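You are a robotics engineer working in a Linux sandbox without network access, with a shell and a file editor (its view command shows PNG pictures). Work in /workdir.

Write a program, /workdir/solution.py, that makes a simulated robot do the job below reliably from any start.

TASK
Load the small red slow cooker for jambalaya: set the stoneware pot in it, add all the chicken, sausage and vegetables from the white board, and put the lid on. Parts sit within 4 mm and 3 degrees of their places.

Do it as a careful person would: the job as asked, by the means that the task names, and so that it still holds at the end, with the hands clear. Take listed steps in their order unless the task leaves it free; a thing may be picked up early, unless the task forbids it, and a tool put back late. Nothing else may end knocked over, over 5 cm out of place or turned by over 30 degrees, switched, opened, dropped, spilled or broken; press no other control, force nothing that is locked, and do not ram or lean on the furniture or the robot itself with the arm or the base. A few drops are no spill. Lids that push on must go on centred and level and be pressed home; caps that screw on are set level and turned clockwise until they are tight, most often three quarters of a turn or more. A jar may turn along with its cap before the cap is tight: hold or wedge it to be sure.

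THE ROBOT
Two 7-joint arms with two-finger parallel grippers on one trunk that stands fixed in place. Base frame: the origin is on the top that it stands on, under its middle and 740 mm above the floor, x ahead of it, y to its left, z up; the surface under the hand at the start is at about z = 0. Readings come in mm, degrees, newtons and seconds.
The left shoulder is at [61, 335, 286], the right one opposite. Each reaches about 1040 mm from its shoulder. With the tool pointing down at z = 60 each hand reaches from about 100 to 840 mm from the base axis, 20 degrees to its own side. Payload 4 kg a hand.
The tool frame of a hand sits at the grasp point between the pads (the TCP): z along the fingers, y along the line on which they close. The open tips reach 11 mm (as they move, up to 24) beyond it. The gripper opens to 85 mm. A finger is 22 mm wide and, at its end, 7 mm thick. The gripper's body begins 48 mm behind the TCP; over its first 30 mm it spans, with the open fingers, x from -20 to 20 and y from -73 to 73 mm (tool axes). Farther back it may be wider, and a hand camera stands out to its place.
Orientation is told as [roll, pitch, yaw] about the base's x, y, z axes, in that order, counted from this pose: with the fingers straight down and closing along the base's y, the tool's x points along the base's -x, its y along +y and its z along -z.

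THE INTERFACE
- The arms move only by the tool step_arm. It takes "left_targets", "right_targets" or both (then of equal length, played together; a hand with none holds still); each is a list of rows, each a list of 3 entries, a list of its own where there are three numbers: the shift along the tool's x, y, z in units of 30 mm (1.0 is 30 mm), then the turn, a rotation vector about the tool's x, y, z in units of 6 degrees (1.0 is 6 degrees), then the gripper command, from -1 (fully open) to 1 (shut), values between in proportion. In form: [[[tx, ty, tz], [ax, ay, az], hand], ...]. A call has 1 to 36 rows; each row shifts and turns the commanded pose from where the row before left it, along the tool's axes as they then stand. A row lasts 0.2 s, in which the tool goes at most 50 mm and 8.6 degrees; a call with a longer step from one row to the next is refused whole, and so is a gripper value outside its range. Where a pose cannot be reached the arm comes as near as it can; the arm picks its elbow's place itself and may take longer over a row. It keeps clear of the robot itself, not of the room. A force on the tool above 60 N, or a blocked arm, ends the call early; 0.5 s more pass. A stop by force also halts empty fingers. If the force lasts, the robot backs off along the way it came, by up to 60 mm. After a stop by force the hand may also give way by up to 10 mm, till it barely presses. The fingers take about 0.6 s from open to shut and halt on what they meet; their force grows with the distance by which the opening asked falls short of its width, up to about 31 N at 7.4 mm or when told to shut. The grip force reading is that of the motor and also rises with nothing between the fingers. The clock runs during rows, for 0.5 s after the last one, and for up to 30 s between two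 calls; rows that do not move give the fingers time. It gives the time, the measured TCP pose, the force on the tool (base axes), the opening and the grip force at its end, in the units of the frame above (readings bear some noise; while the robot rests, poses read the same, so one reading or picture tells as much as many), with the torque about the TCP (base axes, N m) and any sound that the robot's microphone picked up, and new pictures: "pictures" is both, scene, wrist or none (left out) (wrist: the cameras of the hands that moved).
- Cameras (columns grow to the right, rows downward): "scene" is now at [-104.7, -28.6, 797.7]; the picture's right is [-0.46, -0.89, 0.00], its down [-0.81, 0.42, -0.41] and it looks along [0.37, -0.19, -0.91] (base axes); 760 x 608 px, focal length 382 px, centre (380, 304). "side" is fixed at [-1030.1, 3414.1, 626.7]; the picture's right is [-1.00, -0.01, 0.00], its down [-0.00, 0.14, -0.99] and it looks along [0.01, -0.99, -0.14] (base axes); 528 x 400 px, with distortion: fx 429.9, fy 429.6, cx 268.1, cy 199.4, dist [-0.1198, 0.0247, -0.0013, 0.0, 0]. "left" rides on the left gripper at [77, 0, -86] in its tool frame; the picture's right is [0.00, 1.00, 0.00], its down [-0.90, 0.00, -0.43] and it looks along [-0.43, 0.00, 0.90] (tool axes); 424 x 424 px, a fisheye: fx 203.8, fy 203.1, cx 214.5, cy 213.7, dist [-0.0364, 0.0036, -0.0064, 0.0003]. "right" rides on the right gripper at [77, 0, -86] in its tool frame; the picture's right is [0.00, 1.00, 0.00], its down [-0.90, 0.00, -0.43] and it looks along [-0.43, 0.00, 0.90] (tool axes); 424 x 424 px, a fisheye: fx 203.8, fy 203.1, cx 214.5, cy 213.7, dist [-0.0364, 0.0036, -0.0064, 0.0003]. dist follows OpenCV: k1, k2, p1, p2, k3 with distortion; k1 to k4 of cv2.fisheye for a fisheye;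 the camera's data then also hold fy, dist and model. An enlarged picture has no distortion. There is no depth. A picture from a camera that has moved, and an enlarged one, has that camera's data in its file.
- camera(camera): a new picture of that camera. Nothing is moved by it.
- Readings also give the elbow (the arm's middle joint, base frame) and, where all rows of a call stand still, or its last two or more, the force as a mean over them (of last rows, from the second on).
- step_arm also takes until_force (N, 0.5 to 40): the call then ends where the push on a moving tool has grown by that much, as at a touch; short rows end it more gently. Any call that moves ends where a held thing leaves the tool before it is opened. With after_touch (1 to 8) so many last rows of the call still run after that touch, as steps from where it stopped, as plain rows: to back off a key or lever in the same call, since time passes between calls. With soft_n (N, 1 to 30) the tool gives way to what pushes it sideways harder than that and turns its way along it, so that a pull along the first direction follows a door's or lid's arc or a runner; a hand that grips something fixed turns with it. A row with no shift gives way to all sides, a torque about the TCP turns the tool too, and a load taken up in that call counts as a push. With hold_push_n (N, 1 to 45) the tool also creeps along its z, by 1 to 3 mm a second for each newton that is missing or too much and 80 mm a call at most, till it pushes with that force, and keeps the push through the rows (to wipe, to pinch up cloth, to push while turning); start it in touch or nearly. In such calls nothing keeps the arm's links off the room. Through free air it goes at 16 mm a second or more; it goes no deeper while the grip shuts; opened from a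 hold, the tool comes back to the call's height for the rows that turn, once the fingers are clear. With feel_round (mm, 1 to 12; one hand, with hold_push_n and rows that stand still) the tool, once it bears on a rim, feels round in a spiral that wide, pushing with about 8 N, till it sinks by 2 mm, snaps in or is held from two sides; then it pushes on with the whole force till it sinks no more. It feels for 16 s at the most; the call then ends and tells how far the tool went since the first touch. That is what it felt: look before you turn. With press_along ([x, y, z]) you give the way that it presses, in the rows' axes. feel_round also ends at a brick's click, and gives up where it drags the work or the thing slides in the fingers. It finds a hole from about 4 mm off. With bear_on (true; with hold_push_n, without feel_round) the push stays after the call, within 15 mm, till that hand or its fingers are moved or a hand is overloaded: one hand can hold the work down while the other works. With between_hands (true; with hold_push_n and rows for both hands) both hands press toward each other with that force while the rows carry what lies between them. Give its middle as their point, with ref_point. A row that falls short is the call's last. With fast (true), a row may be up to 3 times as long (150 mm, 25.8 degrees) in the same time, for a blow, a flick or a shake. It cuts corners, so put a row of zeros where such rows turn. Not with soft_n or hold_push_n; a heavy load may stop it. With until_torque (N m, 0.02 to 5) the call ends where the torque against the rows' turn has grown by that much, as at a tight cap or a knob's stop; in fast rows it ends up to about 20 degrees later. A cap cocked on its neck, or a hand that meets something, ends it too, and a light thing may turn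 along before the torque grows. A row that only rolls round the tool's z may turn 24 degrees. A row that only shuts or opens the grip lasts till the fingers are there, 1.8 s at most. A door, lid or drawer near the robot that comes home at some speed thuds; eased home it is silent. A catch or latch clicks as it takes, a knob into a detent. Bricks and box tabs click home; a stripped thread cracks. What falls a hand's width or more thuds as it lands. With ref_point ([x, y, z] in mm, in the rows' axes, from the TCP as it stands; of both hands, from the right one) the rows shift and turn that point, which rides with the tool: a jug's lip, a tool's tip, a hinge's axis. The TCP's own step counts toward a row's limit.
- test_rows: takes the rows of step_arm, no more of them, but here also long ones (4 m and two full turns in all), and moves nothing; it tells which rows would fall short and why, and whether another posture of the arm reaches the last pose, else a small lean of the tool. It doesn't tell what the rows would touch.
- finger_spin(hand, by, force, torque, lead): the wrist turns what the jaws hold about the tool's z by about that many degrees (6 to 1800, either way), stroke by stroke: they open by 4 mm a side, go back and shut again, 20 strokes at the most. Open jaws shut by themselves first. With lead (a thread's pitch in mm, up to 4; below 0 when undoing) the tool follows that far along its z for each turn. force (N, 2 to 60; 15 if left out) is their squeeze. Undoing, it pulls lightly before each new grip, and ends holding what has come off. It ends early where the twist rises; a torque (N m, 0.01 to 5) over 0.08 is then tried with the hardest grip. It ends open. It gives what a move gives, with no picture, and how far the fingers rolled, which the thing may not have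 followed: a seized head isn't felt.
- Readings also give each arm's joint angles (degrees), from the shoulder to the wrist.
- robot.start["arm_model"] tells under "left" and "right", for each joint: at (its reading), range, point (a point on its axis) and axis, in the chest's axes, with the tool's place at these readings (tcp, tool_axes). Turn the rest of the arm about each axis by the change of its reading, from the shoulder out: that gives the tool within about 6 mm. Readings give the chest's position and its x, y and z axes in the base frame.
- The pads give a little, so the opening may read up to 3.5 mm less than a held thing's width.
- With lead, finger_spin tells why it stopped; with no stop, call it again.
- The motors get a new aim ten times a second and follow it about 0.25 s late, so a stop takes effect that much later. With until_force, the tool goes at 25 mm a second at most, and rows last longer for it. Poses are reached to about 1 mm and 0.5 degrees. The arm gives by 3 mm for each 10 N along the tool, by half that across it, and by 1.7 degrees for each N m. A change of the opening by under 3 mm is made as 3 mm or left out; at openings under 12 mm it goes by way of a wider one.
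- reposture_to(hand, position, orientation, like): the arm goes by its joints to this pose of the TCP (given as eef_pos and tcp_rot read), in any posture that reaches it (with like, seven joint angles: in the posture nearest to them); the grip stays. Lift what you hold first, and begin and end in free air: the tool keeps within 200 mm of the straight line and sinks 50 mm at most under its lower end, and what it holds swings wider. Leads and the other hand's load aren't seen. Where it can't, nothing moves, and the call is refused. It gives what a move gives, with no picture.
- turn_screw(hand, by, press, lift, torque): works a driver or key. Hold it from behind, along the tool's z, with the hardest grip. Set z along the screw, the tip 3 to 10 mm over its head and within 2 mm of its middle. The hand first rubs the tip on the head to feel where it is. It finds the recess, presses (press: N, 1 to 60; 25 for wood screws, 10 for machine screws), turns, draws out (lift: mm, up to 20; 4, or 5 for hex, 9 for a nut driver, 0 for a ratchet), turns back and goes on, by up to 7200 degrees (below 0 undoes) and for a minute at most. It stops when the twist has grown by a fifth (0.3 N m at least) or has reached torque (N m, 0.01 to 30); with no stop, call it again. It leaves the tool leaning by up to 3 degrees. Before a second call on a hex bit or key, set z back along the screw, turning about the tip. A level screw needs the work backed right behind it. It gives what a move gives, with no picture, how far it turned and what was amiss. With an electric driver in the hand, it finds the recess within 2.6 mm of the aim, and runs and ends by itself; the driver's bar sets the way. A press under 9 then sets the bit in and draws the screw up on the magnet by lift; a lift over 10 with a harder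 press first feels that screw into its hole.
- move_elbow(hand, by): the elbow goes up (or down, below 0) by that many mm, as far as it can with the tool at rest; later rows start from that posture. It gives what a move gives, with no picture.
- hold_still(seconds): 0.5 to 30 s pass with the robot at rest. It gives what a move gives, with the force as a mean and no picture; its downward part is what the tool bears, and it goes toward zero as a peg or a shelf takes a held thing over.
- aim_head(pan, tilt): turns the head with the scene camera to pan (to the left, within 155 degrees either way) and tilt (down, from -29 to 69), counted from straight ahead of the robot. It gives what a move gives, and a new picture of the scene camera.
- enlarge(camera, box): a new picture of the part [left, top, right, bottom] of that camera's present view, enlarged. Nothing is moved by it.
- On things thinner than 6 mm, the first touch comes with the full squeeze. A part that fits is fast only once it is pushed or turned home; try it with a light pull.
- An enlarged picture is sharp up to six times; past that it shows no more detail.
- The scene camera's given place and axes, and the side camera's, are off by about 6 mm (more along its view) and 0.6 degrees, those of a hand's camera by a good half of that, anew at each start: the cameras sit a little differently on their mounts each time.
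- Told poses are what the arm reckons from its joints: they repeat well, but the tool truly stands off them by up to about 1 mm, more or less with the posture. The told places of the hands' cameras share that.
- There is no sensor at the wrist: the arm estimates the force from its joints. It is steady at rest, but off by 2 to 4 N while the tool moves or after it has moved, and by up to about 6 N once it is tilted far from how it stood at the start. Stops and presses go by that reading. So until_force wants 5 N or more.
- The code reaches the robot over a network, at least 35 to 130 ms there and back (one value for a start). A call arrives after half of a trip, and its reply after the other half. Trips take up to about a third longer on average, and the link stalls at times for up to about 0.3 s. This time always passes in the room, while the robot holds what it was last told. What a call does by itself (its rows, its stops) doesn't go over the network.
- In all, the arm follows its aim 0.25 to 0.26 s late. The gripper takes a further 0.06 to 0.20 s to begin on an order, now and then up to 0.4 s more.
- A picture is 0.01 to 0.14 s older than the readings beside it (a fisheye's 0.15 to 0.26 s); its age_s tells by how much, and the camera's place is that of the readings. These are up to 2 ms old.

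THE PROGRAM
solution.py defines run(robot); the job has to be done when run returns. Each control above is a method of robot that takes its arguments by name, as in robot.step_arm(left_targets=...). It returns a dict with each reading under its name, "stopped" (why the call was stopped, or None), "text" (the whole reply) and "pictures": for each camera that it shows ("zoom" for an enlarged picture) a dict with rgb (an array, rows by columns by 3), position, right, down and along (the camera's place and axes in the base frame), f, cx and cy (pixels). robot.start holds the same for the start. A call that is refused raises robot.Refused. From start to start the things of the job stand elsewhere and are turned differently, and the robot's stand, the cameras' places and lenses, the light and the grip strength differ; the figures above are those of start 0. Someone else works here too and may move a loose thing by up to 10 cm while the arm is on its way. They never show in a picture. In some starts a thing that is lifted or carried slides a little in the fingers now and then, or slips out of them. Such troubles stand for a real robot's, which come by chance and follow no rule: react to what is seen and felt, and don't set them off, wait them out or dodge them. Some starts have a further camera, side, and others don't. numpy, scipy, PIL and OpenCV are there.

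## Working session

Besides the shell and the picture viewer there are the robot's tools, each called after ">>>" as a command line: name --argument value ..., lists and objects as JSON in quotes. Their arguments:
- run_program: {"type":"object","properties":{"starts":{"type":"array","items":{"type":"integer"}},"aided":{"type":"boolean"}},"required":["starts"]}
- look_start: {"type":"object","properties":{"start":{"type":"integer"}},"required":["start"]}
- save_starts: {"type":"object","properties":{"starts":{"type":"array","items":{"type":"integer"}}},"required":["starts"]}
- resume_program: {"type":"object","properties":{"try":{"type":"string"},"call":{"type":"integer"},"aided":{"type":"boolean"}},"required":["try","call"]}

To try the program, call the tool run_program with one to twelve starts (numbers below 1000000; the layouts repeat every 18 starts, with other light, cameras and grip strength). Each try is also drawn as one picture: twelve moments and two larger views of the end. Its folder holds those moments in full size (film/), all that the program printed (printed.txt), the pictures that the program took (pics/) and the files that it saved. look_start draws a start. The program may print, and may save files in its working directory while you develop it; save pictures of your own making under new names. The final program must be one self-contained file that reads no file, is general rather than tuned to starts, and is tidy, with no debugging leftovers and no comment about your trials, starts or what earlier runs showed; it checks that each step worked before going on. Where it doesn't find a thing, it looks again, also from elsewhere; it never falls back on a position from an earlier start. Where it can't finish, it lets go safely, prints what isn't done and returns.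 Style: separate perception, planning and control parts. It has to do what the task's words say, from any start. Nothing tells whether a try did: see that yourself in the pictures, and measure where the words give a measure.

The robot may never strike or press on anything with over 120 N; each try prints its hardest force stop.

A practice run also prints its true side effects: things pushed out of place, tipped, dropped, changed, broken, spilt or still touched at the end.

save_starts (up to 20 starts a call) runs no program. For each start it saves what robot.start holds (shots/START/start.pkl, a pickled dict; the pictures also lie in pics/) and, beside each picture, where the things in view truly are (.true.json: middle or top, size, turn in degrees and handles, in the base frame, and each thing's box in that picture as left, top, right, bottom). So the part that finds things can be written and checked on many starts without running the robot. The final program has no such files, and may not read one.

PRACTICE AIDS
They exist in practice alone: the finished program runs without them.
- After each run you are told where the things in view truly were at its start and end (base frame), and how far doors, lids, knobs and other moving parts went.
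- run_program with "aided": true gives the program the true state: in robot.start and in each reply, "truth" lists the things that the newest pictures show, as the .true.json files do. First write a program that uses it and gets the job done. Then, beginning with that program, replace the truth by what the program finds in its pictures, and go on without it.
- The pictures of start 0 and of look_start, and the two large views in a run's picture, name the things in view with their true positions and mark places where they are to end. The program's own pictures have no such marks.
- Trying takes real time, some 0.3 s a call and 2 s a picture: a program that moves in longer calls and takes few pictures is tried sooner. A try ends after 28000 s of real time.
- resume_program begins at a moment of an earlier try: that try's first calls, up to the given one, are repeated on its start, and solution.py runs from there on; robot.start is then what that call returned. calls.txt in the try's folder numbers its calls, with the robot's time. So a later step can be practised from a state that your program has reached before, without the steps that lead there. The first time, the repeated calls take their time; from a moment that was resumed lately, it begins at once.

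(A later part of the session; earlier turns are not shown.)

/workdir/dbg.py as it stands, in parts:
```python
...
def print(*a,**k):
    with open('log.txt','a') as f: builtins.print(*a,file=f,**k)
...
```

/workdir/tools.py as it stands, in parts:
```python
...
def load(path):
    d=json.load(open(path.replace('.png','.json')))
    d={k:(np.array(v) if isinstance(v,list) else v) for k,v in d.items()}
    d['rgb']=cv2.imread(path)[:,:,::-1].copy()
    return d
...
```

```bash
cd /workdir && cat src/1_perception.py
```

```text
# ---------------------------------------------------------------------------
# Perception
# ---------------------------------------------------------------------------

# Colours are told as (light, pink, cool): log ratios, counted from the table's wood.
COLOUR_AXES = np.array([[1 / 3, 1 / 3, 1 / 3], [0.86, -1.37, 0.51], [-0.51, -0.35, 0.86]], np.float32)
LIGHT, PINK, COOL = range(3)
NEUTRAL = 0.33  # how cool grey, white and black things are


class Camera:
    """What is learnt about a hand camera: how it sits on its mount, and its colour cast."""

    def __init__(self):
        self.mount, self.wood = np.zeros(6), None

    def balance(self, colours):
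        """The colour of the wood among these pixels: the peak that has a neutral peak beside it."""
        colours = colours[colours[:, LIGHT] > 3]
        if self.wood is None:
            edges = np.arange(-1, 1, 0.01)
            counts = ndimage.gaussian_filter(np.histogram2d(*colours[:, 1:].T, bins=(edges, edges))[0], (2, 4))
            paired = counts * np.roll(counts, -round(NEUTRAL / 0.01), 1)
            self.wood = np.r_[4.2, edges[list(np.unravel_index(paired.argmax(), paired.shape))]]
        wood = self.wood
        for _ in range(3):
            near = np.linalg.norm(colours[:, 1:] - wood[1:], axis=1) < 0.1
            if near.mean() > 0.05:
                wood = np.median(colours[near], 0)
        return wood


class View:
    """A picture of a hand camera, and where it was taken from."""

    # Beyond this angle the lens shows nothing; from this slope on, the gripper may be in the way.
    FIELD, GRIPPER_SLOPE = 1.03, 0.12

    def __init__(self, picture, camera):
        self.camera = camera
        self.told = Pose(np.array(picture["position"], float), Rotation.from_matrix(
            np.stack([picture["right"], picture["down"], picture["along"]], 1)).as_matrix())
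        self.focal = np.array([picture["f"], picture["fy"]])
        self.middle, self.dist = np.array([picture["cx"], picture["cy"]]), np.array(picture["dist"])
        rgb = cv2.GaussianBlur(np.asarray(picture["rgb"], np.float32), (0, 0), 0.7)
        colours = np.log(rgb + 3) @ COLOUR_AXES.T
        self.colours = (colours - camera.balance(colours[::3, ::3].reshape(-1, 3))).astype(np.float32)

    def pose(self, mount=None):
        mount = self.camera.mount if mount is None else mount
        twist = Rotation.from_rotvec(mount[3:], degrees=True).as_matrix()
        return Pose(self.told.p + self.told.R @ mount[:3], self.told.R @ twist)

    @property
    def eye(self):
        return self.pose().p

    def sights(self, points):
        """Directions to the points, in the camera's axes."""
        pose = self.pose()
        return unit((points - pose.p) @ pose.R)

    def sample(self, points, whole=False):
        """Colours seen toward an array (rows, columns, 3) of points; NaN where there is no clear view."""
        sight = self.sights(points)
        angle = np.arccos(np.clip(sight[..., 2:], -1, 1))
        bent = angle * (1 + sum(k * angle ** (2 * i + 2) for i, k in enumerate(self.dist)))
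        pixels = (self.middle + self.focal * bent * sight[..., :2] / np.maximum(np.sin(angle), 1e-9)).astype(np.float32)
        colours = cv2.remap(self.colours, pixels[..., 0], pixels[..., 1], cv2.INTER_LINEAR)
        colours[(angle[..., 0] > self.FIELD) | (not whole) & (sight[..., 1] > self.GRIPPER_SLOPE)] = np.nan
        return colours

    def on_level(self, sights, z, mount=None):
        """Where the sights meet a level plane."""
        pose = self.pose(mount)
        rays = sights @ pose.R.T
        return pose.p + rays * ((z - pose.p[2]) / rays[..., 2:])


class Grid:
    """Square cells on a level plane; rows run along x and columns along y."""

    def __init__(self, low, high, step):
        self.step = step
        self.xs, self.ys = (np.arange(a, b + step / 2, step) for a, b in zip(low, high))
        self.shape = len(self.xs), len(self.ys)

    @classmethod
    def around(cls, centre, reach, step):
        return cls(np.array(centre[:2]) - reach, np.array(centre[:2]) + reach, step)

    def points(self, z):
        return np.stack([*np.meshgrid(self.xs, self.ys, indexing="ij"), np.full(self.shape, float(z))], -1)

    def place(self, row, column, z):
        return np.array([self.xs[0] + row * self.step, self.ys[0] + column * self.step, z])

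    def ring(self, inner, outer):
        """Kernel of the cells between two radii."""
        n = int(outer / self.step)
        r = np.hypot(*np.mgrid[-n:n + 1, -n:n + 1]) * self.step
        return ((r >= inner) & (r <= outer)).astype(np.float32)


TABLE = Grid((-100, -1250), (950, 900), 5.0)


def is_wood(colours):
    return (np.abs(colours[..., PINK]) < 0.1) & (np.abs(colours[..., COOL]) < 0.14) & (colours[..., LIGHT] > -0.9)


def is_white(colours):
    return (np.abs(colours[..., PINK]) < 0.12) & (np.abs(colours[..., COOL] - NEUTRAL) < 0.17) & (colours[..., LIGHT] > -0.8)


def is_black(colours):
    return (colours[..., LIGHT] < -1.3) | (colours[..., LIGHT] < -0.45) & (np.abs(colours[..., COOL] - NEUTRAL) < 0.2)


def is_glass(colours):
    return (np.abs(colours[..., PINK]) < 0.1) & (np.abs(colours[..., COOL] - 0.16) < 0.12) & (colours[..., LIGHT] > -0.9)


def is_blue(colours):
    return (colours[..., COOL] > 0.48) & (colours[..., PINK] < 0) & (colours[..., LIGHT] > -1)


def warmth(colours):
    """Zero on all neutral things, light or dark, so that blurred edges of wood keep their place."""
    return np.exp(colours[..., LIGHT]) * (NEUTRAL - colours[..., COOL])


def brightness(colours):
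    return np.exp(colours[..., LIGHT])


def backdrop(colours):
    """Higher on wood and on white things than on black ones, even where those shine."""
    return warmth(colours) / NEUTRAL + 0.6 * brightness(colours)


def mean_over(values, seen, kernel):
    """Mean of the values over the seen cells under a kernel, and the share of it that is seen."""
    def total(a):
        return cv2.filter2D(a.astype(np.float32), -1, kernel / kernel.sum(), borderType=cv2.BORDER_CONSTANT)
    share = total(seen)
    return total(np.where(seen, values, 0)) / np.maximum(share, 1e-3), share


def peaks(score, least, apart):
    """Rows and columns of the local maxima, best first."""
    rows, columns = np.nonzero((score > least) & (score == ndimage.maximum_filter(score, apart)))
    order = np.argsort(-score[rows, columns])
    return list(zip(rows[order], columns[order]))


@dataclass
class Rim:
    """The edge of a round thing: its inside passes the test, and the signal rises outside it."""
    radius: float
    z: float
    test: callable
    signal: callable


@dataclass
class Tabs:
    """A pair of black handles, by where their sides show best."""
    radii: tuple
    z: float
    width: float


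COOKER_RIM, COOKER_HANDLES = Rim(114.0, 116.5, is_white, warmth), Tabs((119.0, 129.0), 75.0, 58.0)
POT_RIM, POT_LUGS = Rim(107.4, 92.5, is_black, backdrop), Tabs((113.0, 123.0), 96.0, 50.0)
LID_RIM, LID_BAND = Rim(97.0, 3.0, is_glass, warmth), Rim(91.2, 5.0, is_black, brightness)


@dataclass
class Vessel:
    """A round thing: the middle of its foot, and the direction of its handles."""
    centre: np.ndarray
    yaw: float = None


@dataclass
class Circle:
    """A level circle as traced in one view."""
    view: View
    centre: np.ndarray
    radius: float
    sights: np.ndarray
    share: float


def fit_circle(points, centre, radius, stiffness):
    """Robust circle through level points; its radius is drawn toward the given one."""
    guess = np.r_[centre[:2], radius]
    for scale in (6, 4, 3, 2, 1.5, 1.5, 1.5):
        offsets = points[:, :2] - guess[:2]
        misfit = np.linalg.norm(offsets, axis=1) - guess[2]
        weights = 1 / (1 + (misfit / scale) ** 2) ** 2
        J = np.c_[unit(offsets), np.ones(len(points))]
        guess = guess + np.linalg.solve(J.T @ (J * weights[:, None]) + np.diag([0.01, 0.01, stiffness]),
                                        J.T @ (weights * misfit) + [0, 0, stiffness * (radius - guess[2])])
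    return at_height(guess, centre[2]), guess[2], np.abs(misfit)


def trace_circle(view, rim, foot, reach=16.0):
    """Follows the rim of a thing that stands near this place; None if too little of it shows."""
    spokes, centre, size = heading(np.arange(0, 360, 2.0)), foot + rim.z * UP, rim.radius
    pixel = np.linalg.norm(centre - view.eye) / view.focal[0]
    for span in (reach, max(5.0, 3 * pixel), max(4.0, 2.5 * pixel)):
        radii = size + np.arange(-span - 6, span + 6.1, 0.25)
        profiles = rim.signal(view.sample(centre + spokes[:, None] * radii[:, None]))
        rises = ndimage.gaussian_filter(profiles, (0.5, 2.5 * pixel), order=(0, 1), mode=("wrap", "nearest"))[:, 24:-24]
        seen = np.isfinite(rises).all(1)
        if seen.sum() < 30:
            return None
        rises = rises[seen]
        strong = rises.max(1) > 0.35 * np.percentile(rises.max(1), 70)
        points = (centre + spokes[seen] * radii[24:-24][rises.argmax(1), None])[strong]
        if len(points) < 20:
            return None
        centre, size, misfit = fit_circle(points, centre, rim.radius, stiffness=3.0)
    good = misfit < max(1.0, 0.7 * pixel)
    return Circle(view, centre, size, view.sights(points[good]), good.mean() * len(points) / len(spokes))


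def find_circle(view, rim, base=0.0, near=None, within=140.0):
    """The rim of a thing that stands at this height, or None."""
    grid = TABLE if near is None else Grid.around(near, within + rim.radius + 30, 4.0)
    colours = view.sample(grid.points(base + rim.z))
    seen = np.isfinite(colours[..., 0])
    inside, share = mean_over(rim.test(colours), seen, grid.ring(0.6 * rim.radius, rim.radius - 2))
    outside, _ = mean_over(is_wood(colours), seen, grid.ring(rim.radius + 3, rim.radius + 16))
    score = inside * (inside + outside) * np.clip(share / 0.6, 0, 1)
    circles = [trace_circle(view, rim, grid.place(*peak, base)) for peak in peaks(score, 0.6, 15)[:4]]
    circles = [c for c in circles if c and c.share > 0.25 and abs(c.radius - rim.radius) < 0.045 * rim.radius]
    return max(circles, key=lambda c: c.share, default=None)


def agreed_vessel(circles, rim):
    """The thing whose rim most of these circles show, or None."""
    circles = [c for c in circles if c]
    groups = [[b for b in circles if np.linalg.norm(a.centre - b.centre) < 20] for a in circles]
    best = max(groups, key=lambda group: sum(c.share ** 2 for c in group), default=[])
    if sum(c.share for c in best) < 0.45:
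        return None
    weights = [c.share ** 2 / np.sum((c.view.eye - c.centre) ** 2) for c in best]
    return Vessel(np.average([c.centre for c in best], 0, weights) - rim.z * UP)


def stands_there(view, rim, vessel):
    """Whether a view, even a slanting or partly blocked one, shows the rim where it is thought to be."""
    circle = trace_circle(view, rim, vessel.centre)
    print('  stands',circle and (round(circle.share,2),circle.centre-vessel.centre,round(circle.radius,1)))  #D
    return bool(circle) and circle.share > 0.15 and level_distance(circle.centre, vessel.centre) < 7


def find_walls(views):
    """How far the table is seen to reach, ahead and to the right."""
    wood = np.any([ndimage.binary_opening(is_wood(v.sample(TABLE.points(0), whole=True)), iterations=2)
                   for v in views], 0)
    labels, count = ndimage.label(wood)
    wood &= (np.bincount(labels.ravel()) > 250)[labels]
    wood[TABLE.xs < 60] = False
    return TABLE.xs[wood.sum(1) >= 8].max(), TABLE.ys[wood.sum(0) >= 8].min()


def calibrate(camera, circles, rim, foot):
    """Finds how the camera sits on its mount from its views of one rim.

    Gives the place of the rim's foot as it then comes out, or None if the views don't agree.
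    """
    z, radius = foot[2] + rim.z, rim.radius

    def misfits(x):
        return [np.linalg.norm(c.view.on_level(c.sights, z, x[:6])[:, :2] - x[6:], axis=1) - radius for c in circles]

    def residuals(x):
        return np.concatenate([m * np.sqrt(2 / len(m)) / 0.6 for m in misfits(x)]
                              + [x[:3] / [2.5, 2.5, 5.0], x[3:6] / 0.35])

    x = optimize.least_squares(residuals, np.r_[np.zeros(6), foot[:2]]).x
    print('  calib',len(circles),np.round(x,2).tolist(),[round(float(np.sqrt(np.mean(m ** 2))),2) for m in misfits(x)])  #D
    if max(np.sqrt(np.mean(m ** 2)) for m in misfits(x)) > 1.5:
        return None
    camera.mount = x[:6]
    return at_height(x[6:], foot[2])


def centre_camera(camera, first, second):
    """Shifts the camera on its mount so that two sightings of one piece, taken from opposite sides, agree."""
    axes, apart = (first.view.told.R - second.view.told.R)[:2], (second.centre - first.centre)[:2]
    camera.mount[:3] += np.linalg.lstsq(axes, apart, rcond=None)[0]
    print('  centred',camera.mount)  #D


def rough_yaw(views, foot, rim, tabs):
    """Direction of a pair of tabs, which look black from wherever the rim leaves them in sight."""
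    angles, radius = np.arange(0, 360, 2.0), tabs.radii[1] - 3
    points = foot + tabs.z * UP + radius * heading(angles)
    black, seen = np.zeros(len(angles)), np.zeros(len(angles))
    for view in views:
        colours = view.sample(points[None])[0]
        passing = points + (view.eye - points) * (rim.z - tabs.z) / (view.eye[2] - points[0, 2])
        clear = np.isfinite(colours[:, 0]) & (np.linalg.norm((passing - foot)[:, :2], axis=1) > rim.radius + 3)
        weight = clear / np.sum((view.eye - points) ** 2, 1) ** 2
        black += weight * ((colours[:, LIGHT] < -1) | (colours[:, LIGHT] < 0.1) & (colours[:, COOL] > 0.17))
        seen += weight
    share = np.where(seen > 0, black / np.maximum(seen, 1e-30), 0.4)
    steps = round(np.degrees(tabs.width / radius) / 2)
    score = ndimage.uniform_filter1d(share, steps, mode="wrap")
    score -= 0.3 * (np.roll(score, steps) + np.roll(score, -steps))
    return angles[(score + np.roll(score, len(angles) // 2)).argmax()]


def trace_tab(view, foot, yaw, tabs):
    """Direction of a tab from the middle of its vessel, by its two sides; None if they don't show."""
    offsets = np.arange(-tabs.width / 2 - 24, tabs.width / 2 + 24, 0.25)
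    points = (foot + tabs.z * UP + np.linspace(*tabs.radii, 12)[:, None, None] * heading(yaw)
              + offsets[:, None] * heading(yaw + 90))
    rises = ndimage.gaussian_filter1d(backdrop(view.sample(points)).mean(0), 5, order=1, mode="nearest")
    if not np.isfinite(rises).all():
        return None
    first, second = np.meshgrid(np.arange(len(offsets)), np.arange(len(offsets)), indexing="ij")
    fits = np.abs(offsets[second] - offsets[first] - tabs.width) < 5
    strength = np.where(fits, np.sqrt(np.maximum(-rises[first], 0) * np.maximum(rises[second], 0)), 0)
    if strength.max() < 0.006:
        return None
    sides = offsets[list(np.unravel_index(strength.argmax(), strength.shape))]
    return yaw + np.degrees(np.arctan2(sides.mean(), np.mean(tabs.radii)))


def find_yaw(views, foot, rim, tabs):
    """Direction of a pair of tabs, each traced from the nearest view; None if they don't show or disagree."""
    rough, found = rough_yaw(views, foot, rim, tabs), []
    for yaw in (rough, rough + 180):
        view = min(views, key=lambda v: level_distance(v.eye, foot + tabs.radii[0] * heading(yaw)))
        traced = trace_tab(view, foot, yaw, tabs)
        found += [] if traced is None else [traced - yaw]
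    print('  yaw',rough,np.array(found))  #D
    return rough + np.mean(found) if found and np.ptp(found) < 3 else None


def find_pot(view, near):
    """The pot, from a view above it; None if it isn't at the height of the given place."""
    circle = find_circle(view, POT_RIM, near[2], near)
    print('  pot circle',circle and (round(circle.share,2),circle.centre,round(circle.radius,1)))  #D
    if circle is None or circle.share < 0.35:
        return None
    foot = at_height(circle.centre, near[2])
    return Vessel(foot, find_yaw([view], foot, POT_RIM, POT_LUGS))


def find_leaflets(views, back_wall):
    """Front edges (right end, left end) of the leaflets that stand before the back wall."""
    maps = np.array([view.sample(TABLE.points(0)) for view in views])
    seen = np.isfinite(maps[..., 0]).sum(0)
    wood = is_wood(maps).any(0)
    evidence = is_white(maps).sum(0) / np.maximum(seen, 1) * ~wood
    x, y = np.mgrid[-20:21, -56:57] * TABLE.step
    scores, yaws = [], np.arange(-20, 21, 2.0)
    for yaw in yaws:
        behind, aside = (x * d[0] + y * d[1] for d in (heading(yaw), heading(yaw + 90)))
        face, front = (0 < behind) & (behind < 20), (-20 < behind) & (behind < 0)
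        span, beyond = np.abs(aside) < LEAFLET_WIDTH / 2, np.abs(np.abs(aside) - LEAFLET_WIDTH / 2 - 15) < 15
        white, share = mean_over(evidence, seen > 0, face * span * 1.0)
        scores.append((white * mean_over(wood, seen > 0, front * span * 1.0)[0]
                       - 0.1 * mean_over(evidence, seen > 0, face * beyond * 1.0)[0]) * (share > 0.5))
    scores = np.array(scores) * (np.abs(TABLE.xs - back_wall + 200) < 110)[:, None]
    edges = []
    for row, column in peaks(scores.max(0), 0.3, 81):
        half = LEAFLET_WIDTH / 2 * heading(yaws[scores[:, row, column].argmax()] + 90)
        edges.append((TABLE.place(row, column, 0) - half, TABLE.place(row, column, 0) + half))
    return edges


def find_lid(view, near=None):
    """The rim of the glass lid, if that lies on the table with its black knob in the middle; or None."""
    circle = find_circle(view, LID_RIM, near=near)
    if circle is None:
        return None
    knob = view.sample(Grid.around(circle.centre, 5, 2.5).points(LID_TOP - 3))
    return circle if is_black(knob).mean() > 0.6 else None


@dataclass(eq=False)
class Piece:
    """A piece of food as seen in one view, with its outline as offsets from its middle."""
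    kind: str
    centre: np.ndarray
    outline: np.ndarray
    view: View

    @property
    def slant(self):
        """How far from straight down it was seen, in degrees."""
        return np.degrees(np.arctan2(level_distance(self.view.eye, self.centre), self.view.eye[2] - self.centre[2]))


# Pink and cool of each kind of food.
FOOD_TINTS = {"chicken": (0.22, 0.10), "sausage": (0.37, -0.06), "onion": (-0.03, 0.20),
              "pepper": (-0.82, 0.03), "celery": (-0.55, -0.27), "tomato": (0.70, -0.35)}


def food_masks(colours, step):
    """Cells of red, of green and of pale food. Pale food lies between the wood and the board around it."""
    light, pink, cool = np.moveaxis(colours, -1, 0)
    seen, plain = np.isfinite(light), np.abs(pink + 0.015) < 0.075
    window = np.ones((2 * int(45 / step) + 1,) * 2, np.float32)
    level, share = mean_over(cool, seen & plain & (np.abs(cool) < 0.12), window)
    wood = np.where(share > 0.04, level, 0)
    level, share = mean_over(cool - wood, seen & plain & (np.abs(cool - wood - NEUTRAL) < 0.09) & (light > -0.5), window)
    board = np.where(share > 0.15, level, NEUTRAL + 0.03)
    pale = plain & (cool - wood > 0.105) & (cool - wood < board - 0.05) & (light > -0.6)
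    return (pink > 0.115) & (light > -1.7), (pink < -0.25) & (cool < 0.3) & (light > -1.7), pale


def find_pieces(view, grid, cooker):
    """The pieces of food on the table and the board; what lies on the blue tray is not meant."""
    points = grid.points(FOOD_MIDDLE)
    smooth = cv2.GaussianBlur(view.sample(points), (0, 0), 1.2 / grid.step)
    outside = np.linalg.norm((points - cooker.centre)[..., :2], axis=2) > COOKER_R + 1
    masks, seen = [mask & outside for mask in food_masks(smooth, grid.step)], np.isfinite(smooth[..., 0])
    blue = mean_over(is_blue(smooth), seen & ~masks[0], grid.ring(28, 40))[0]
    cut_off = ndimage.binary_dilation(~seen, border_value=True, iterations=2)
    pieces = []
    for mask, pale in zip(masks, (False, False, True)):
        mask = cv2.morphologyEx(mask.astype(np.uint8), cv2.MORPH_OPEN, grid.ring(0, 5.5).astype(np.uint8))
        depth = cv2.distanceTransform(mask, cv2.DIST_L2, 5) * grid.step
        labels = ndimage.label(mask)[0]
        for label, box in enumerate(ndimage.find_objects(labels), 1):
            cells = np.argwhere(labels[box] == label) + [box[0].start, box[1].start]
            if not 260 < len(cells) * grid.step ** 2 < (1300 if pale else 3200) or cut_off[tuple(cells.T)].any():
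                continue
            for part in split_blob(cells, depth[tuple(cells.T)], grid.step):
                middle = part.mean(0)
                centre, offsets = grid.place(*middle, FOOD_MIDDLE), (part - middle) * grid.step
                radii = np.linalg.norm(offsets, axis=1)
                if radii.max() > 32 or blue[tuple(middle.round().astype(int))] > 0.55:
                    continue
                tint = np.median(smooth[tuple(part[radii < 10].T)], 0)[1:]
                kind = min(FOOD_TINTS, key=lambda k: np.linalg.norm(tint - FOOD_TINTS[k]))
                if pale and not stands_out(view, centre, tint):
                    continue
                pieces.append(Piece(kind, centre, cv2.convexHull(offsets.astype(np.float32))[:, 0], view))
    return pieces


def stands_out(view, centre, tint):
    """Whether a pale patch is a thing of its own: greener than what is around it, and unlike most of that."""
    around = view.sample(centre + np.linspace(22, 27, 4)[:, None, None] * heading(np.arange(0, 360, 6.0)))
    around = around[np.isfinite(around[..., 0])]
    return tint[0] - np.median(around[:, PINK]) < -0.016 and np.mean(np.abs(around[:, COOL] - tint[1]) > 0.06) > 0.75


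def split_blob(cells, depths, step):
    """Shares a blob's cells among the pieces that touch in it."""
    seeds, free = [], depths > 7
    while free.any():
        seeds.append(cells[free][depths[free].argmax()])
        free &= np.linalg.norm(cells - seeds[-1], axis=1) * step > 23
    if not seeds:
        return []
    nearest = np.linalg.norm(cells[:, None] - np.array(seeds), axis=2).argmin(1)
    return [cells[nearest == i] for i in range(len(seeds))]


def read_ground(view, points):
    """Shares of these points that are raised (board or tray), and that other food takes up."""
    colours = view.sample(points)
    return 1 - is_wood(colours).mean(), np.mean((colours[..., PINK] > 0.13) | (colours[..., PINK] < -0.3))


def find_contents(view, pot):
    """Places on the pot's floor that food takes up."""
    points = Grid.around(pot.centre, POT_INNER_R, 4.0).points(pot.centre[2] + POT_FLOOR + FOOD_MIDDLE)
    colours = view.sample(points)
    taken = (np.linalg.norm((points - pot.centre)[..., :2], axis=2) < POT_INNER_R - 8) & (colours[..., LIGHT] > -1.5)
    taken &= (np.abs(colours[..., PINK]) > 0.16) | (colours[..., LIGHT] > -0.3)
    return points[ndimage.binary_opening(taken, np.ones((3, 3)))]


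@dataclass
class Scene:
    """What is known of the room and of the things in it."""
    walls: tuple
    leaflets: list = field(default_factory=list)
    cooker: Vessel = None
    pot: Vessel = None
    lid: Vessel = None
    food: list = field(default_factory=list)

    @property
    def pot_is_in(self):
        return bool(self.pot) and self.pot.centre[2] > POT_SEAT / 2

    def place_pot(self, pot):
        """Lists the pot. If it is in the cooker and far from where that was, they have moved together."""
        self.pot = pot
        if self.pot_is_in and not (self.cooker and level_distance(pot.centre, self.cooker.centre) < 12):
            self.cooker = Vessel(at_height(pot.centre, 0))

    def find_vessels(self, views):
        """Lists the cooker, the pot and the lid from overviews; of what hasn't moved, the closer measure is kept."""
        def newer(known, found):
            return known if not found or known and np.linalg.norm(known.centre - found.centre) < 12 else found

        pots = [find_circle(view, POT_RIM, z) for view in views for z in (0, POT_SEAT)]
        self.place_pot(newer(self.pot, agreed_vessel(pots, POT_RIM)))
        if not self.pot_is_in:
            self.cooker = newer(self.cooker, agreed_vessel([find_circle(v, COOKER_RIM) for v in views], COOKER_RIM))
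        self.lid = newer(self.lid, agreed_vessel([find_lid(view) for view in views], LID_RIM))

    def note(self, pieces):
        """Lists pieces of food in place of their earlier sightings."""
        for piece in pieces:
            self.food = [p for p in self.food if level_distance(p.centre, piece.centre) > 20] + [piece]
```

```bash
cd /workdir && head -150 runs/032_start14/log.txt | cut -c1-160; cat runs/032_start14/printed.txt | head -30 | cut -c1-250
```

```text
tomato
   pinch 29.0 29.6 1.6
   pinch 26.2 28.1 9.5
   pinch 24.7 27.2 13.2
  -> True 27.2 13.3
tomato
   pinch 29.2 29.2 0.7
   pinch 28.5 28.7 2.3
   pinch 25.3 27.5 8.9
  -> True 27.5 8.6
tomato
   pinch 30.6 30.8 1.3
    ! 32 step_arm stopped in row 2 (right hand): the held thing left the tool; the commanded pose is now the measured one
   pinch 25.3 25.7 1.1
   pinch 22.3 24.5 11.0
  -> True 24.5 10.7
tomato
   pinch 25.4 25.7 0.8
   pinch 22.3 24.5 9.4
  -> True 24.5 9.8
tomato
   pinch 25.9 26.0 0.8
   pinch 22.6 24.5 10.4
   pinch 21.1 24.0 15.0
  -> True 24.0 14.1
tomato
   pinch 27.4 27.5 1.0
   pinch 24.1 26.0 9.2
   pinch 22.6 25.7 14.1
  -> True 25.7 14.4
tomato
   pinch 26.1 26.0 0.7
   pinch 25.4 25.7 1.2
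   pinch 22.3 24.5 10.4
  -> True 24.5 9.8
tomato
   pinch 26.8 27.2 1.2
   pinch 23.8 24.8 6.9
   pinch 21.4 24.0 13.9
  -> True 24.5 14.1
tomato
   pinch 29.1 29.6 0.5
   pinch 28.4 28.4 7.3
   pinch 25.0 27.5 14.3
  -> True 27.5 14.1
tomato
   pinch 31.1 31.6 1.6
   pinch 28.2 29.9 8.9
   pinch 26.5 29.6 13.9
  -> True 29.6 14.0
tomato
   pinch 29.7 29.9 0.9
   pinch 26.5 28.1 8.2
   pinch 24.7 27.5 13.7
  -> True 27.5 13.9
tomato
   pinch 29.1 29.6 1.6
   pinch 26.2 28.1 9.2
   pinch 24.7 27.5 14.5
  -> True 27.5 14.8
tomato
   pinch 31.0 31.3 0.8
    ! 161 step_arm stopped in row 2 (right hand): the held thing left the tool; the commanded pose is now the measured one
   pinch 25.8 26.0 1.2
   pinch 22.6 24.8 11.6
  -> True 24.8 12.1
tomato
   pinch 28.2 28.4 0.9
   pinch 25.0 26.9 9.6
   pinch 23.5 26.4 14.4
  -> True 26.4 14.1
tomato
   pinch 29.2 29.6 0.5
   pinch 28.5 28.4 6.1
   pinch 25.0 28.1 11.2
  -> True 28.1 11.1
tomato
   pinch 25.7 26.4 1.3
   pinch 23.0 24.8 9.7
   pinch 21.4 24.5 14.2
  -> True 24.5 14.5
celery
   pinch 25.4 25.2 0.8
   pinch 21.8 24.0 7.2
  -> True 24.0 7.4
celery
   pinch 31.0 31.3 0.5
   pinch 26.8 26.9 0.6
   pinch 26.1 26.0 0.5
   pinch 24.7 24.8 0.7
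   pinch 24.0 24.8 2.5
   pinch 21.4 24.0 11.3
  -> True 24.0 10.6
celery
   pinch 27.3 27.2 0.8
   pinch 23.8 24.5 2.6
   pinch 21.1 24.5 14.0
  -> True 24.0 14.2
celery
   pinch 24.6 25.2 0.9
   pinch 21.8 24.5 10.5
  -> True 24.5 10.7
celery
   pinch 24.7 24.8 1.3
   pinch 21.4 24.0 12.2
  -> True 24.0 12.3
celery
   pinch 24.8 24.8 0.7
   pinch 24.1 24.5 1.9
   pinch 21.1 24.0 12.9
  -> True 24.0 12.7
celery
   pinch 27.0 27.2 0.6
   pinch 25.6 26.0 0.7
   pinch 24.2 24.8 0.6
   pinch 23.5 24.8 4.3
   pinch 21.4 24.5 14.2
  -> True 24.5 14.2
celery
   pinch 27.7 28.1 0.5
   pinch 26.3 26.0 0.5
   pinch 24.2 25.2 2.2
   pinch 21.8 24.0 7.6
  -> True 24.0 10.1
celery
    ! 353 step_arm stopped in row 2 (right hand): the held thing left the tool; the commanded pose is now the measured one
   pinch 25.5 25.7 1.0
   pinch 22.3 24.8 11.1
  -> True 24.8 11.2
celery
    ! 371 step_arm stopped in row 2 (right hand): the held thing left the tool; the commanded pose is now the measured one
   pinch 24.1 24.0 0.6
   pinch 23.4 24.5 0.7
   pinch 22.7 23.6 12.3
   pinch 20.2 22.8 12.1
  -> True 22.8 12.4
celery
   pinch 26.1 26.0 0.5
   pinch 23.3 24.0 1.2
   pinch 20.6 23.1 10.2
  -> True 23.1 10.2
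celery
   pinch 23.1 23.6 1.4
   pinch 20.2 22.8 11.6
  -> True 22.8 12.4
celery
   pinch 22.8 23.1 1.0
   pinch 19.7 22.4 13.8
  -> True 22.4 14.2
celery
```

```bash
cd /workdir && grep -n "  !" runs/032_start50/log.txt | cut -c1-120; echo; grep -B3 -A4 "  !" runs/032_start50/log.txt | cut -c1-100 | head -60; for r in 026_start14 027_start14 028_start14 029_start14 030_start14 031_start14; do echo "== $r"; sed -n '/^def run(robot):/,$p' runs/$r/solution.py | awk '/^def run/{n++} n>=2' | cut -c1-220 | head -24; wc -l runs/$r/log.txt; done
```

```text
== 026_start14
== 027_start14
== 028_start14
def run(robot):
    w=Worker(robot);link=w.link;a=w.arms[1];w.park(w.arms[0])
    for name,p,yaw in (('tomato',(492,76),-117),('tomato',(453,135),8),('celery',(464,189),45)):
        p=np.array([*p,0.]);y=wrap(yaw+(90 if name=='celery' else 0),180)
        top=Pose(at_height(p,200),pointing_down(y));g=Pose(at_height(p,26.4),top.R)
        w.begin(a,w.plan_to(a,[top,Pose(top.p,pointing_down(y+180))]));g=Pose(g.p,a.aim.R)
        a.move(backed(g,40),g,speed=80,opening=50)
        last=None
        for o in np.arange(36,14,-1.5):
            a.play([a.aim]*3,[o+4.7,o,o]);f=a.reading('grasp_force')
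            if f>3:
                r=link.call('camera',camera='right');T=min(truth(r,name),key=lambda t:level_distance(t['centre'],p),default=None)
                s=T and {k:v for k,v in T.items() if k not in('box','handles','centre','name')}
                print(name,o,a.width,f,s if s!=last else '');last=s
        a.let_go(50,backed(g,170))
25 runs/028_start14/log.txt
== 029_start14
def run(robot):
    w=Worker(robot);link=w.link;a=w.arms[1];w.park(w.arms[0]);rng=np.random.default_rng()
    w.scene.cooker=Vessel(np.array([343,-252,0.]),90)
    for name,p,z,yaw,level in (('tomato',(492,76),0,-117,6),('tomato',(453,135),0,8,10),('celery',(464,189),0,45,6),('celery',(263,81),8,-60,11),('sausage',(329,-23),8,0,14)):
        p=np.array([*p,0.]);y=wrap(yaw+rng.choice([0,90])+rng.uniform(-15,15),180)
        top=Pose(at_height(p+rng.uniform(-2,2,3),200),pointing_down(y))
        w.begin(a,w.plan_to(a,[top,Pose(top.p,pointing_down(y+180))]));g=Pose(at_height(top.p,26.4+z),a.aim.R)
        a.move(backed(g,40),g,speed=80,opening=50)
        out=[]
        for o in np.arange(36+rng.uniform(0,1.5),14,-1.5):
            a.play([a.aim]*3,[o+4.7,o,o]);f=a.reading('grasp_force')
            if f>1.5: out.append(f'{o:.1f}/{a.width}/{f}')
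            if f>level: break
        print(name,round(wrap(y-yaw,180)),*out[-4:])
        a.let_go(50,backed(g,170))
5 runs/029_start14/log.txt
== 030_start14
def run(robot):
    import json
    w=Worker(robot);link=w.link;a=w.arms[1];w.park(w.arms[0]);rng=np.random.default_rng()
    w.scene.cooker=Vessel(np.array([343,-252,0.]),90)
    top=Pose(np.array([329,-23,200.]),pointing_down(0))
    w.begin(a,w.plan_to(a,[top,Pose(top.p,pointing_down(180))]));g=Pose(at_height(top.p,34.4),a.aim.R)
    a.move(backed(g,40),g,speed=80,opening=50)
    out=[]
    def rec(k,o,st): out.append((k,float(o),a.width,float(a.reading('grasp_force')),bool(st)))
    for n in range(36):
        for k,up in (('A',4.7),('B',9)):
            a.grip(36,1)
            for o in 29.5+rng.uniform(0,1.5)-1.5*np.arange(4):
                rec(k,o,a.play([a.aim]*3,[o+up,o,o]))
        a.grip(38,1)
        for o in 30+rng.uniform(0,3.1)-3.1*np.arange(3):
            rec('C',o,a.play([a.aim]*2,[o,o]))
        a.grip(45,1);o=rng.uniform(23,28);rec('D',o,a.play([a.aim]*2,[o,o]))
    json.dump(out,open('out.json','w'))
    a.let_go(50,backed(g,170))
6 runs/030_start14/log.txt
== 031_start14
def run(robot):
    import json
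    w=Worker(robot);link=w.link;a=w.arms[1];w.park(w.arms[0]);rng=np.random.default_rng()
    w.scene.cooker=Vessel(np.array([343,-252,0.]),90)
    top=Pose(np.array([329,-23,200.]),pointing_down(0))
    w.begin(a,w.plan_to(a,[top,Pose(top.p,pointing_down(180))]));g=Pose(at_height(top.p,34.4),a.aim.R)
    a.move(backed(g,40),g,speed=80,opening=50)
    out=[]
    def rec(k,o,fn):
        t=link.latest['time_s'];st=fn();dt=link.latest['time_s']-t
        S=[(a.width,float(a.reading('grasp_force')))]
        for _ in range(2):
            link.call('hold_still',seconds=0.5);S.append((a.width,float(a.reading('grasp_force'))))
        out.append((k,float(o),*S[0],st and st[:16],round(dt,1),S))
    for n in range(30):
        o=rng.uniform(24.4,25.9)
        a.grip(36,1);a.grip(o+1.5,1);rec('A',o,lambda:a.play([a.aim]*3,[o+4.7,o,o]))
        a.grip(36,1);a.grip(o+3.1,1);rec('C',o,lambda:a.play([a.aim]*2,[o,o]))
        a.grip(45,1);rec('E',o,lambda:a.play([a.aim],[o]))
        a.grip(45,1);rec('F',o,lambda:a.play([g.shifted(UP*.3*(n%2))if n%2 else g.shifted(-.01*UP)],[o]))
    json.dump(out,open('out.json','w'))
    a.let_go(50,backed(g,170))
8 runs/031_start14/log.txtwc: runs/026_start14/log.txt: No such file or directory
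wc: runs/027_start14/log.txt: No such file or directory
```

```bash
cd /workdir && ls runs/031_start14 runs/030_start14; python - <<'E'
import json
d=json.load(open('runs/031_start14/out.json'))
for k in 'ACEF':
    rows=sorted([r for r in d if r[0]==k],key=lambda r:-r[1])
    print(k)
    for r in rows: print('  %.2f'%r[1],r[4],r[5],r[6])
E
```

```text
runs/030_start14:
calls.txt
film
film.png
log.txt
out.json
pics
printed.txt
solution.py

runs/031_start14:
calls.txt
film
film.png
log.txt
out.json
pics
printed.txt
solution.py
A
  25.83 None 1.7 [[26.4, 2.4], [26.4, 1.8], [26.4, 1.7]]
  25.82 None 1.3 [[26.4, 2.9], [26.4, 3.1], [26.4, 2.6]]
  25.81 None 1.6 [[26.4, 1.2], [26.4, 1.2], [26.4, 1.1]]
  25.72 None 1.5 [[26.9, 1.9], [26.9, 2.3], [26.9, 2.7]]
  25.69 None 1.3 [[26.4, 0.5], [26.4, 1.1], [26.4, 0.5]]
  25.68 None 1.4 [[27.2, 4.6], [27.2, 4.9], [27.2, 5.5]]
  25.66 None 1.6 [[26.4, 1.6], [26.4, 1.8], [26.4, 2.4]]
  25.61 None 1.6 [[26.0, 2.4], [26.0, 2.6], [26.0, 2.1]]
  25.58 None 1.4 [[26.4, 1.6], [26.4, 1.9], [26.4, 2.2]]
  25.45 None 1.4 [[26.4, 2.2], [26.4, 2.4], [26.4, 2.9]]
  25.28 None 1.4 [[26.9, 8.1], [26.9, 8.4], [26.9, 8.2]]
  25.22 stopped in row 3 1.7 [[26.9, 3.1], [26.4, 2.3], [26.4, 3.2]]
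  25.21 stopped in row 3 1.9 [[26.0, 2.6], [26.0, 2.6], [26.0, 2.6]]
  25.17 None 1.4 [[26.0, 3.5], [26.0, 3.2], [26.0, 3.8]]
  25.11 None 1.4 [[26.0, 3.8], [26.0, 2.7], [26.0, 2.8]]
  25.09 None 1.4 [[26.4, 5.2], [26.4, 4.9], [26.4, 4.8]]
  25.04 None 1.3 [[26.4, 2.2], [26.4, 3.1], [26.4, 2.3]]
  25.03 None 1.4 [[26.0, 3.6], [26.0, 3.4], [26.0, 3.0]]
  25.01 stopped in row 2 1.0 [[27.2, 6.0], [27.2, 6.0], [27.2, 6.1]]
  24.95 None 1.3 [[25.7, 6.9], [25.7, 6.6], [25.7, 6.0]]
  24.88 stopped in row 3 1.9 [[26.0, 3.8], [26.0, 4.0], [26.0, 3.9]]
  24.86 None 1.4 [[26.0, 3.2], [26.0, 3.7], [26.0, 3.3]]
  24.84 None 1.4 [[26.4, 5.1], [26.4, 5.0], [26.4, 5.6]]
  24.77 None 1.4 [[24.8, 33.6], [25.2, 28.5], [26.0, 3.4]]
  24.74 stopped in row 3 2.2 [[26.0, 4.3], [26.0, 4.3], [26.0, 3.8]]
  24.68 None 1.4 [[26.9, 8.5], [26.9, 8.0], [26.9, 8.1]]
  24.62 None 1.6 [[26.0, 4.2], [26.0, 3.7], [26.0, 3.4]]
  24.53 None 2.1 [[34.3, 0.0], [24.8, 33.5], [24.8, 34.3]]
  24.50 None 1.4 [[26.0, 5.0], [26.0, 4.7], [26.0, 5.3]]
  24.47 None 1.3 [[26.0, 5.2], [26.0, 5.2], [26.0, 5.1]]
C
  25.83 None 0.9 [[26.4, 1.2], [26.4, 0.9], [26.4, 0.8]]
  25.82 None 1.0 [[26.9, 1.1], [26.9, 1.8], [26.9, 1.9]]
  25.81 None 1.0 [[26.4, 0.8], [26.4, 0.3], [26.4, 0.9]]
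  25.72 None 1.0 [[26.9, 3.1], [26.9, 2.7], [26.9, 3.1]]
  25.69 None 1.0 [[26.4, 2.1], [26.4, 2.4], [26.4, 2.4]]
  25.68 None 1.0 [[27.2, 4.1], [27.2, 4.2], [27.2, 4.1]]
  25.66 None 0.9 [[26.4, 1.1], [26.4, 0.9], [26.4, 1.1]]
  25.61 None 0.9 [[26.4, 1.1], [26.4, 0.6], [26.4, 1.5]]
  25.58 None 1.0 [[26.4, 0.6], [26.4, 0.4], [26.4, 0.3]]
  25.45 None 1.0 [[26.0, 2.8], [26.0, 3.5], [26.0, 2.8]]
  25.28 None 0.9 [[26.9, 8.3], [26.9, 8.2], [26.9, 8.2]]
  25.22 None 1.0 [[26.4, 3.6], [26.4, 3.4], [26.4, 3.0]]
  25.21 None 1.0 [[26.0, 3.6], [26.0, 3.0], [26.0, 3.0]]
  25.17 None 0.9 [[24.8, 32.7], [26.0, 2.4], [26.0, 3.0]]
  25.11 None 0.9 [[26.0, 3.4], [26.0, 3.6], [26.0, 4.4]]
  25.09 None 1.0 [[26.4, 4.6], [26.4, 4.7], [26.4, 4.6]]
  25.04 None 1.0 [[26.0, 3.1], [26.0, 3.3], [26.0, 3.4]]
  25.03 None 0.9 [[26.0, 3.7], [26.0, 3.5], [26.0, 2.8]]
  25.01 None 0.9 [[26.9, 8.0], [26.9, 8.1], [26.9, 7.8]]
  24.95 None 1.0 [[24.8, 33.4], [26.4, 2.3], [26.4, 1.8]]
  24.88 None 1.1 [[26.0, 3.7], [26.0, 4.0], [26.0, 3.4]]
  24.86 None 1.0 [[26.0, 3.6], [26.0, 3.7], [26.0, 3.7]]
  24.84 None 1.0 [[26.4, 4.1], [26.4, 4.5], [26.4, 4.8]]
  24.77 None 1.0 [[26.0, 3.1], [26.0, 4.2], [26.0, 3.8]]
  24.74 None 0.9 [[26.0, 3.5], [26.0, 3.7], [26.0, 3.8]]
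  24.68 None 1.0 [[26.9, 9.5], [26.9, 9.4], [26.9, 9.4]]
  24.62 None 1.0 [[26.0, 4.0], [26.0, 3.7], [26.0, 4.2]]
  24.53 None 0.9 [[26.0, 4.5], [26.0, 4.9], [26.0, 4.7]]
  24.50 None 1.0 [[26.0, 4.0], [26.0, 4.8], [26.0, 4.9]]
  24.47 None 1.0 [[26.0, 4.4], [26.0, 4.4], [26.0, 4.6]]
E
  25.83 None 0.9 [[26.4, 0.6], [26.4, 0.7], [26.4, 0.0]]
  25.82 None 1.0 [[26.4, 2.7], [26.4, 3.5], [26.4, 2.9]]
  25.81 None 1.0 [[26.4, 0.7], [26.4, 0.6], [26.4, 0.3]]
  25.72 None 0.9 [[26.9, 1.3], [26.9, 1.6], [26.9, 1.6]]
  25.69 None 0.9 [[26.4, 1.2], [26.4, 1.8], [26.4, 1.2]]
  25.68 stopped in row 1 2.1 [[26.9, 3.5], [26.9, 4.0], [26.9, 3.2]]
  25.66 None 1.1 [[26.4, 3.0], [26.4, 2.3], [26.4, 2.7]]
  25.61 None 1.1 [[26.0, 2.8], [26.0, 2.7], [26.0, 2.3]]
  25.58 None 1.0 [[26.4, 2.4], [26.4, 2.5], [26.4, 2.6]]
  25.45 None 1.0 [[26.4, 1.7], [26.4, 1.5], [26.4, 0.7]]
  25.28 None 1.1 [[27.2, 5.2], [27.2, 5.4], [27.2, 5.5]]
  25.22 None 1.0 [[26.4, 3.7], [26.4, 3.6], [26.4, 3.9]]
  25.21 None 1.1 [[26.4, 1.6], [26.4, 1.8], [26.4, 1.8]]
  25.17 None 1.0 [[26.0, 3.2], [26.0, 3.4], [26.0, 3.6]]
  25.11 None 1.1 [[26.0, 3.6], [26.0, 3.6], [26.0, 3.8]]
  25.09 None 1.0 [[26.4, 3.9], [26.4, 4.0], [26.4, 4.0]]
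  25.04 None 1.2 [[26.0, 4.0], [26.0, 3.3], [26.0, 4.0]]
  25.03 None 1.2 [[26.0, 3.5], [26.0, 3.3], [26.0, 4.0]]
  25.01 None 1.0 [[26.9, 8.7], [26.9, 9.1], [26.9, 8.6]]
  24.95 None 1.2 [[26.0, 3.6], [26.0, 2.6], [26.0, 3.8]]
  24.88 None 1.1 [[26.0, 3.7], [26.0, 3.8], [26.0, 4.0]]
  24.86 None 1.0 [[26.0, 4.0], [26.0, 4.2], [26.0, 4.1]]
  24.84 None 1.1 [[25.7, 24.1], [26.4, 3.2], [26.0, 5.9]]
  24.77 None 1.2 [[26.0, 3.7], [26.0, 3.8], [26.0, 3.9]]
  24.74 None 1.2 [[26.0, 3.9], [26.0, 4.2], [26.0, 4.0]]
  24.68 None 1.4 [[26.9, 8.8], [26.9, 8.9], [26.9, 8.7]]
  24.62 None 1.0 [[26.0, 4.0], [26.0, 3.8], [26.0, 3.7]]
  24.53 None 1.2 [[26.0, 4.0], [26.0, 3.9], [26.0, 3.6]]
  24.50 None 1.0 [[26.0, 3.8], [26.0, 4.1], [26.0, 3.9]]
  24.47 None 1.2 [[26.0, 4.4], [26.0, 4.0], [26.0, 4.6]]
F
  25.83 None 1.1 [[26.4, 2.2], [26.4, 2.3], [26.4, 2.3]]
  25.82 None 1.1 [[26.9, 1.5], [26.9, 1.7], [26.9, 1.1]]
  25.81 None 1.0 [[26.4, 2.1], [26.4, 2.2], [26.4, 1.9]]
  25.72 None 1.2 [[26.9, 2.8], [26.9, 2.3], [26.9, 2.4]]
  25.69 None 1.3 [[26.4, 2.7], [26.4, 2.5], [26.4, 2.9]]
  25.68 None 1.2 [[26.4, 3.7], [26.4, 3.9], [26.4, 3.8]]
  25.66 None 1.3 [[26.4, 1.9], [26.4, 1.8], [26.4, 0.9]]
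  25.61 None 1.0 [[26.4, 1.1], [26.4, 1.1], [26.4, 1.1]]
  25.58 None 1.2 [[26.4, 1.0], [26.4, 1.5], [26.4, 1.2]]
  25.45 None 1.0 [[26.0, 2.5], [26.0, 2.9], [26.0, 2.7]]
  25.28 None 1.2 [[26.9, 7.8], [26.9, 8.4], [26.9, 8.6]]
  25.22 None 1.2 [[26.4, 4.4], [26.4, 3.7], [26.4, 3.6]]
  25.21 None 1.2 [[26.0, 2.7], [26.0, 3.2], [26.0, 2.5]]
  25.17 stopped in row 1 1.8 [[26.4, 1.4], [26.4, 1.2], [26.4, 1.3]]
  25.11 None 1.0 [[26.0, 4.0], [26.0, 3.6], [26.0, 3.3]]
  25.09 None 1.1 [[26.4, 3.7], [26.4, 3.7], [26.4, 3.8]]
  25.04 None 1.0 [[26.0, 3.6], [26.0, 3.8], [26.0, 3.6]]
  25.03 None 1.2 [[26.0, 3.9], [26.0, 3.6], [26.0, 3.5]]
  25.01 None 1.3 [[26.9, 8.7], [26.9, 8.9], [26.9, 8.5]]
  24.95 None 1.2 [[26.0, 3.8], [26.0, 3.2], [26.0, 3.5]]
  24.88 None 1.3 [[26.0, 4.1], [26.0, 3.8], [26.0, 3.9]]
  24.86 None 1.1 [[26.0, 3.2], [26.0, 3.4], [26.0, 3.7]]
  24.84 None 0.9 [[26.0, 4.1], [26.0, 4.6], [26.0, 4.3]]
  24.77 None 1.1 [[26.0, 4.2], [26.0, 3.3], [26.0, 3.4]]
  24.74 None 1.3 [[26.0, 3.7], [26.0, 3.9], [26.0, 3.6]]
  24.68 None 1.4 [[26.9, 8.4], [26.9, 8.6], [26.9, 8.7]]
  24.62 None 1.2 [[26.0, 3.2], [26.0, 3.5], [26.0, 3.0]]
  24.53 None 1.0 [[26.0, 4.3], [26.0, 4.0], [26.0, 4.1]]
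  24.50 None 1.3 [[24.8, 33.7], [25.7, 8.5], [26.0, 3.7]]
  24.47 stopped in row 1 1.8 [[26.0, 3.8], [33.7, 0.0], [26.0, 4.9]]
```

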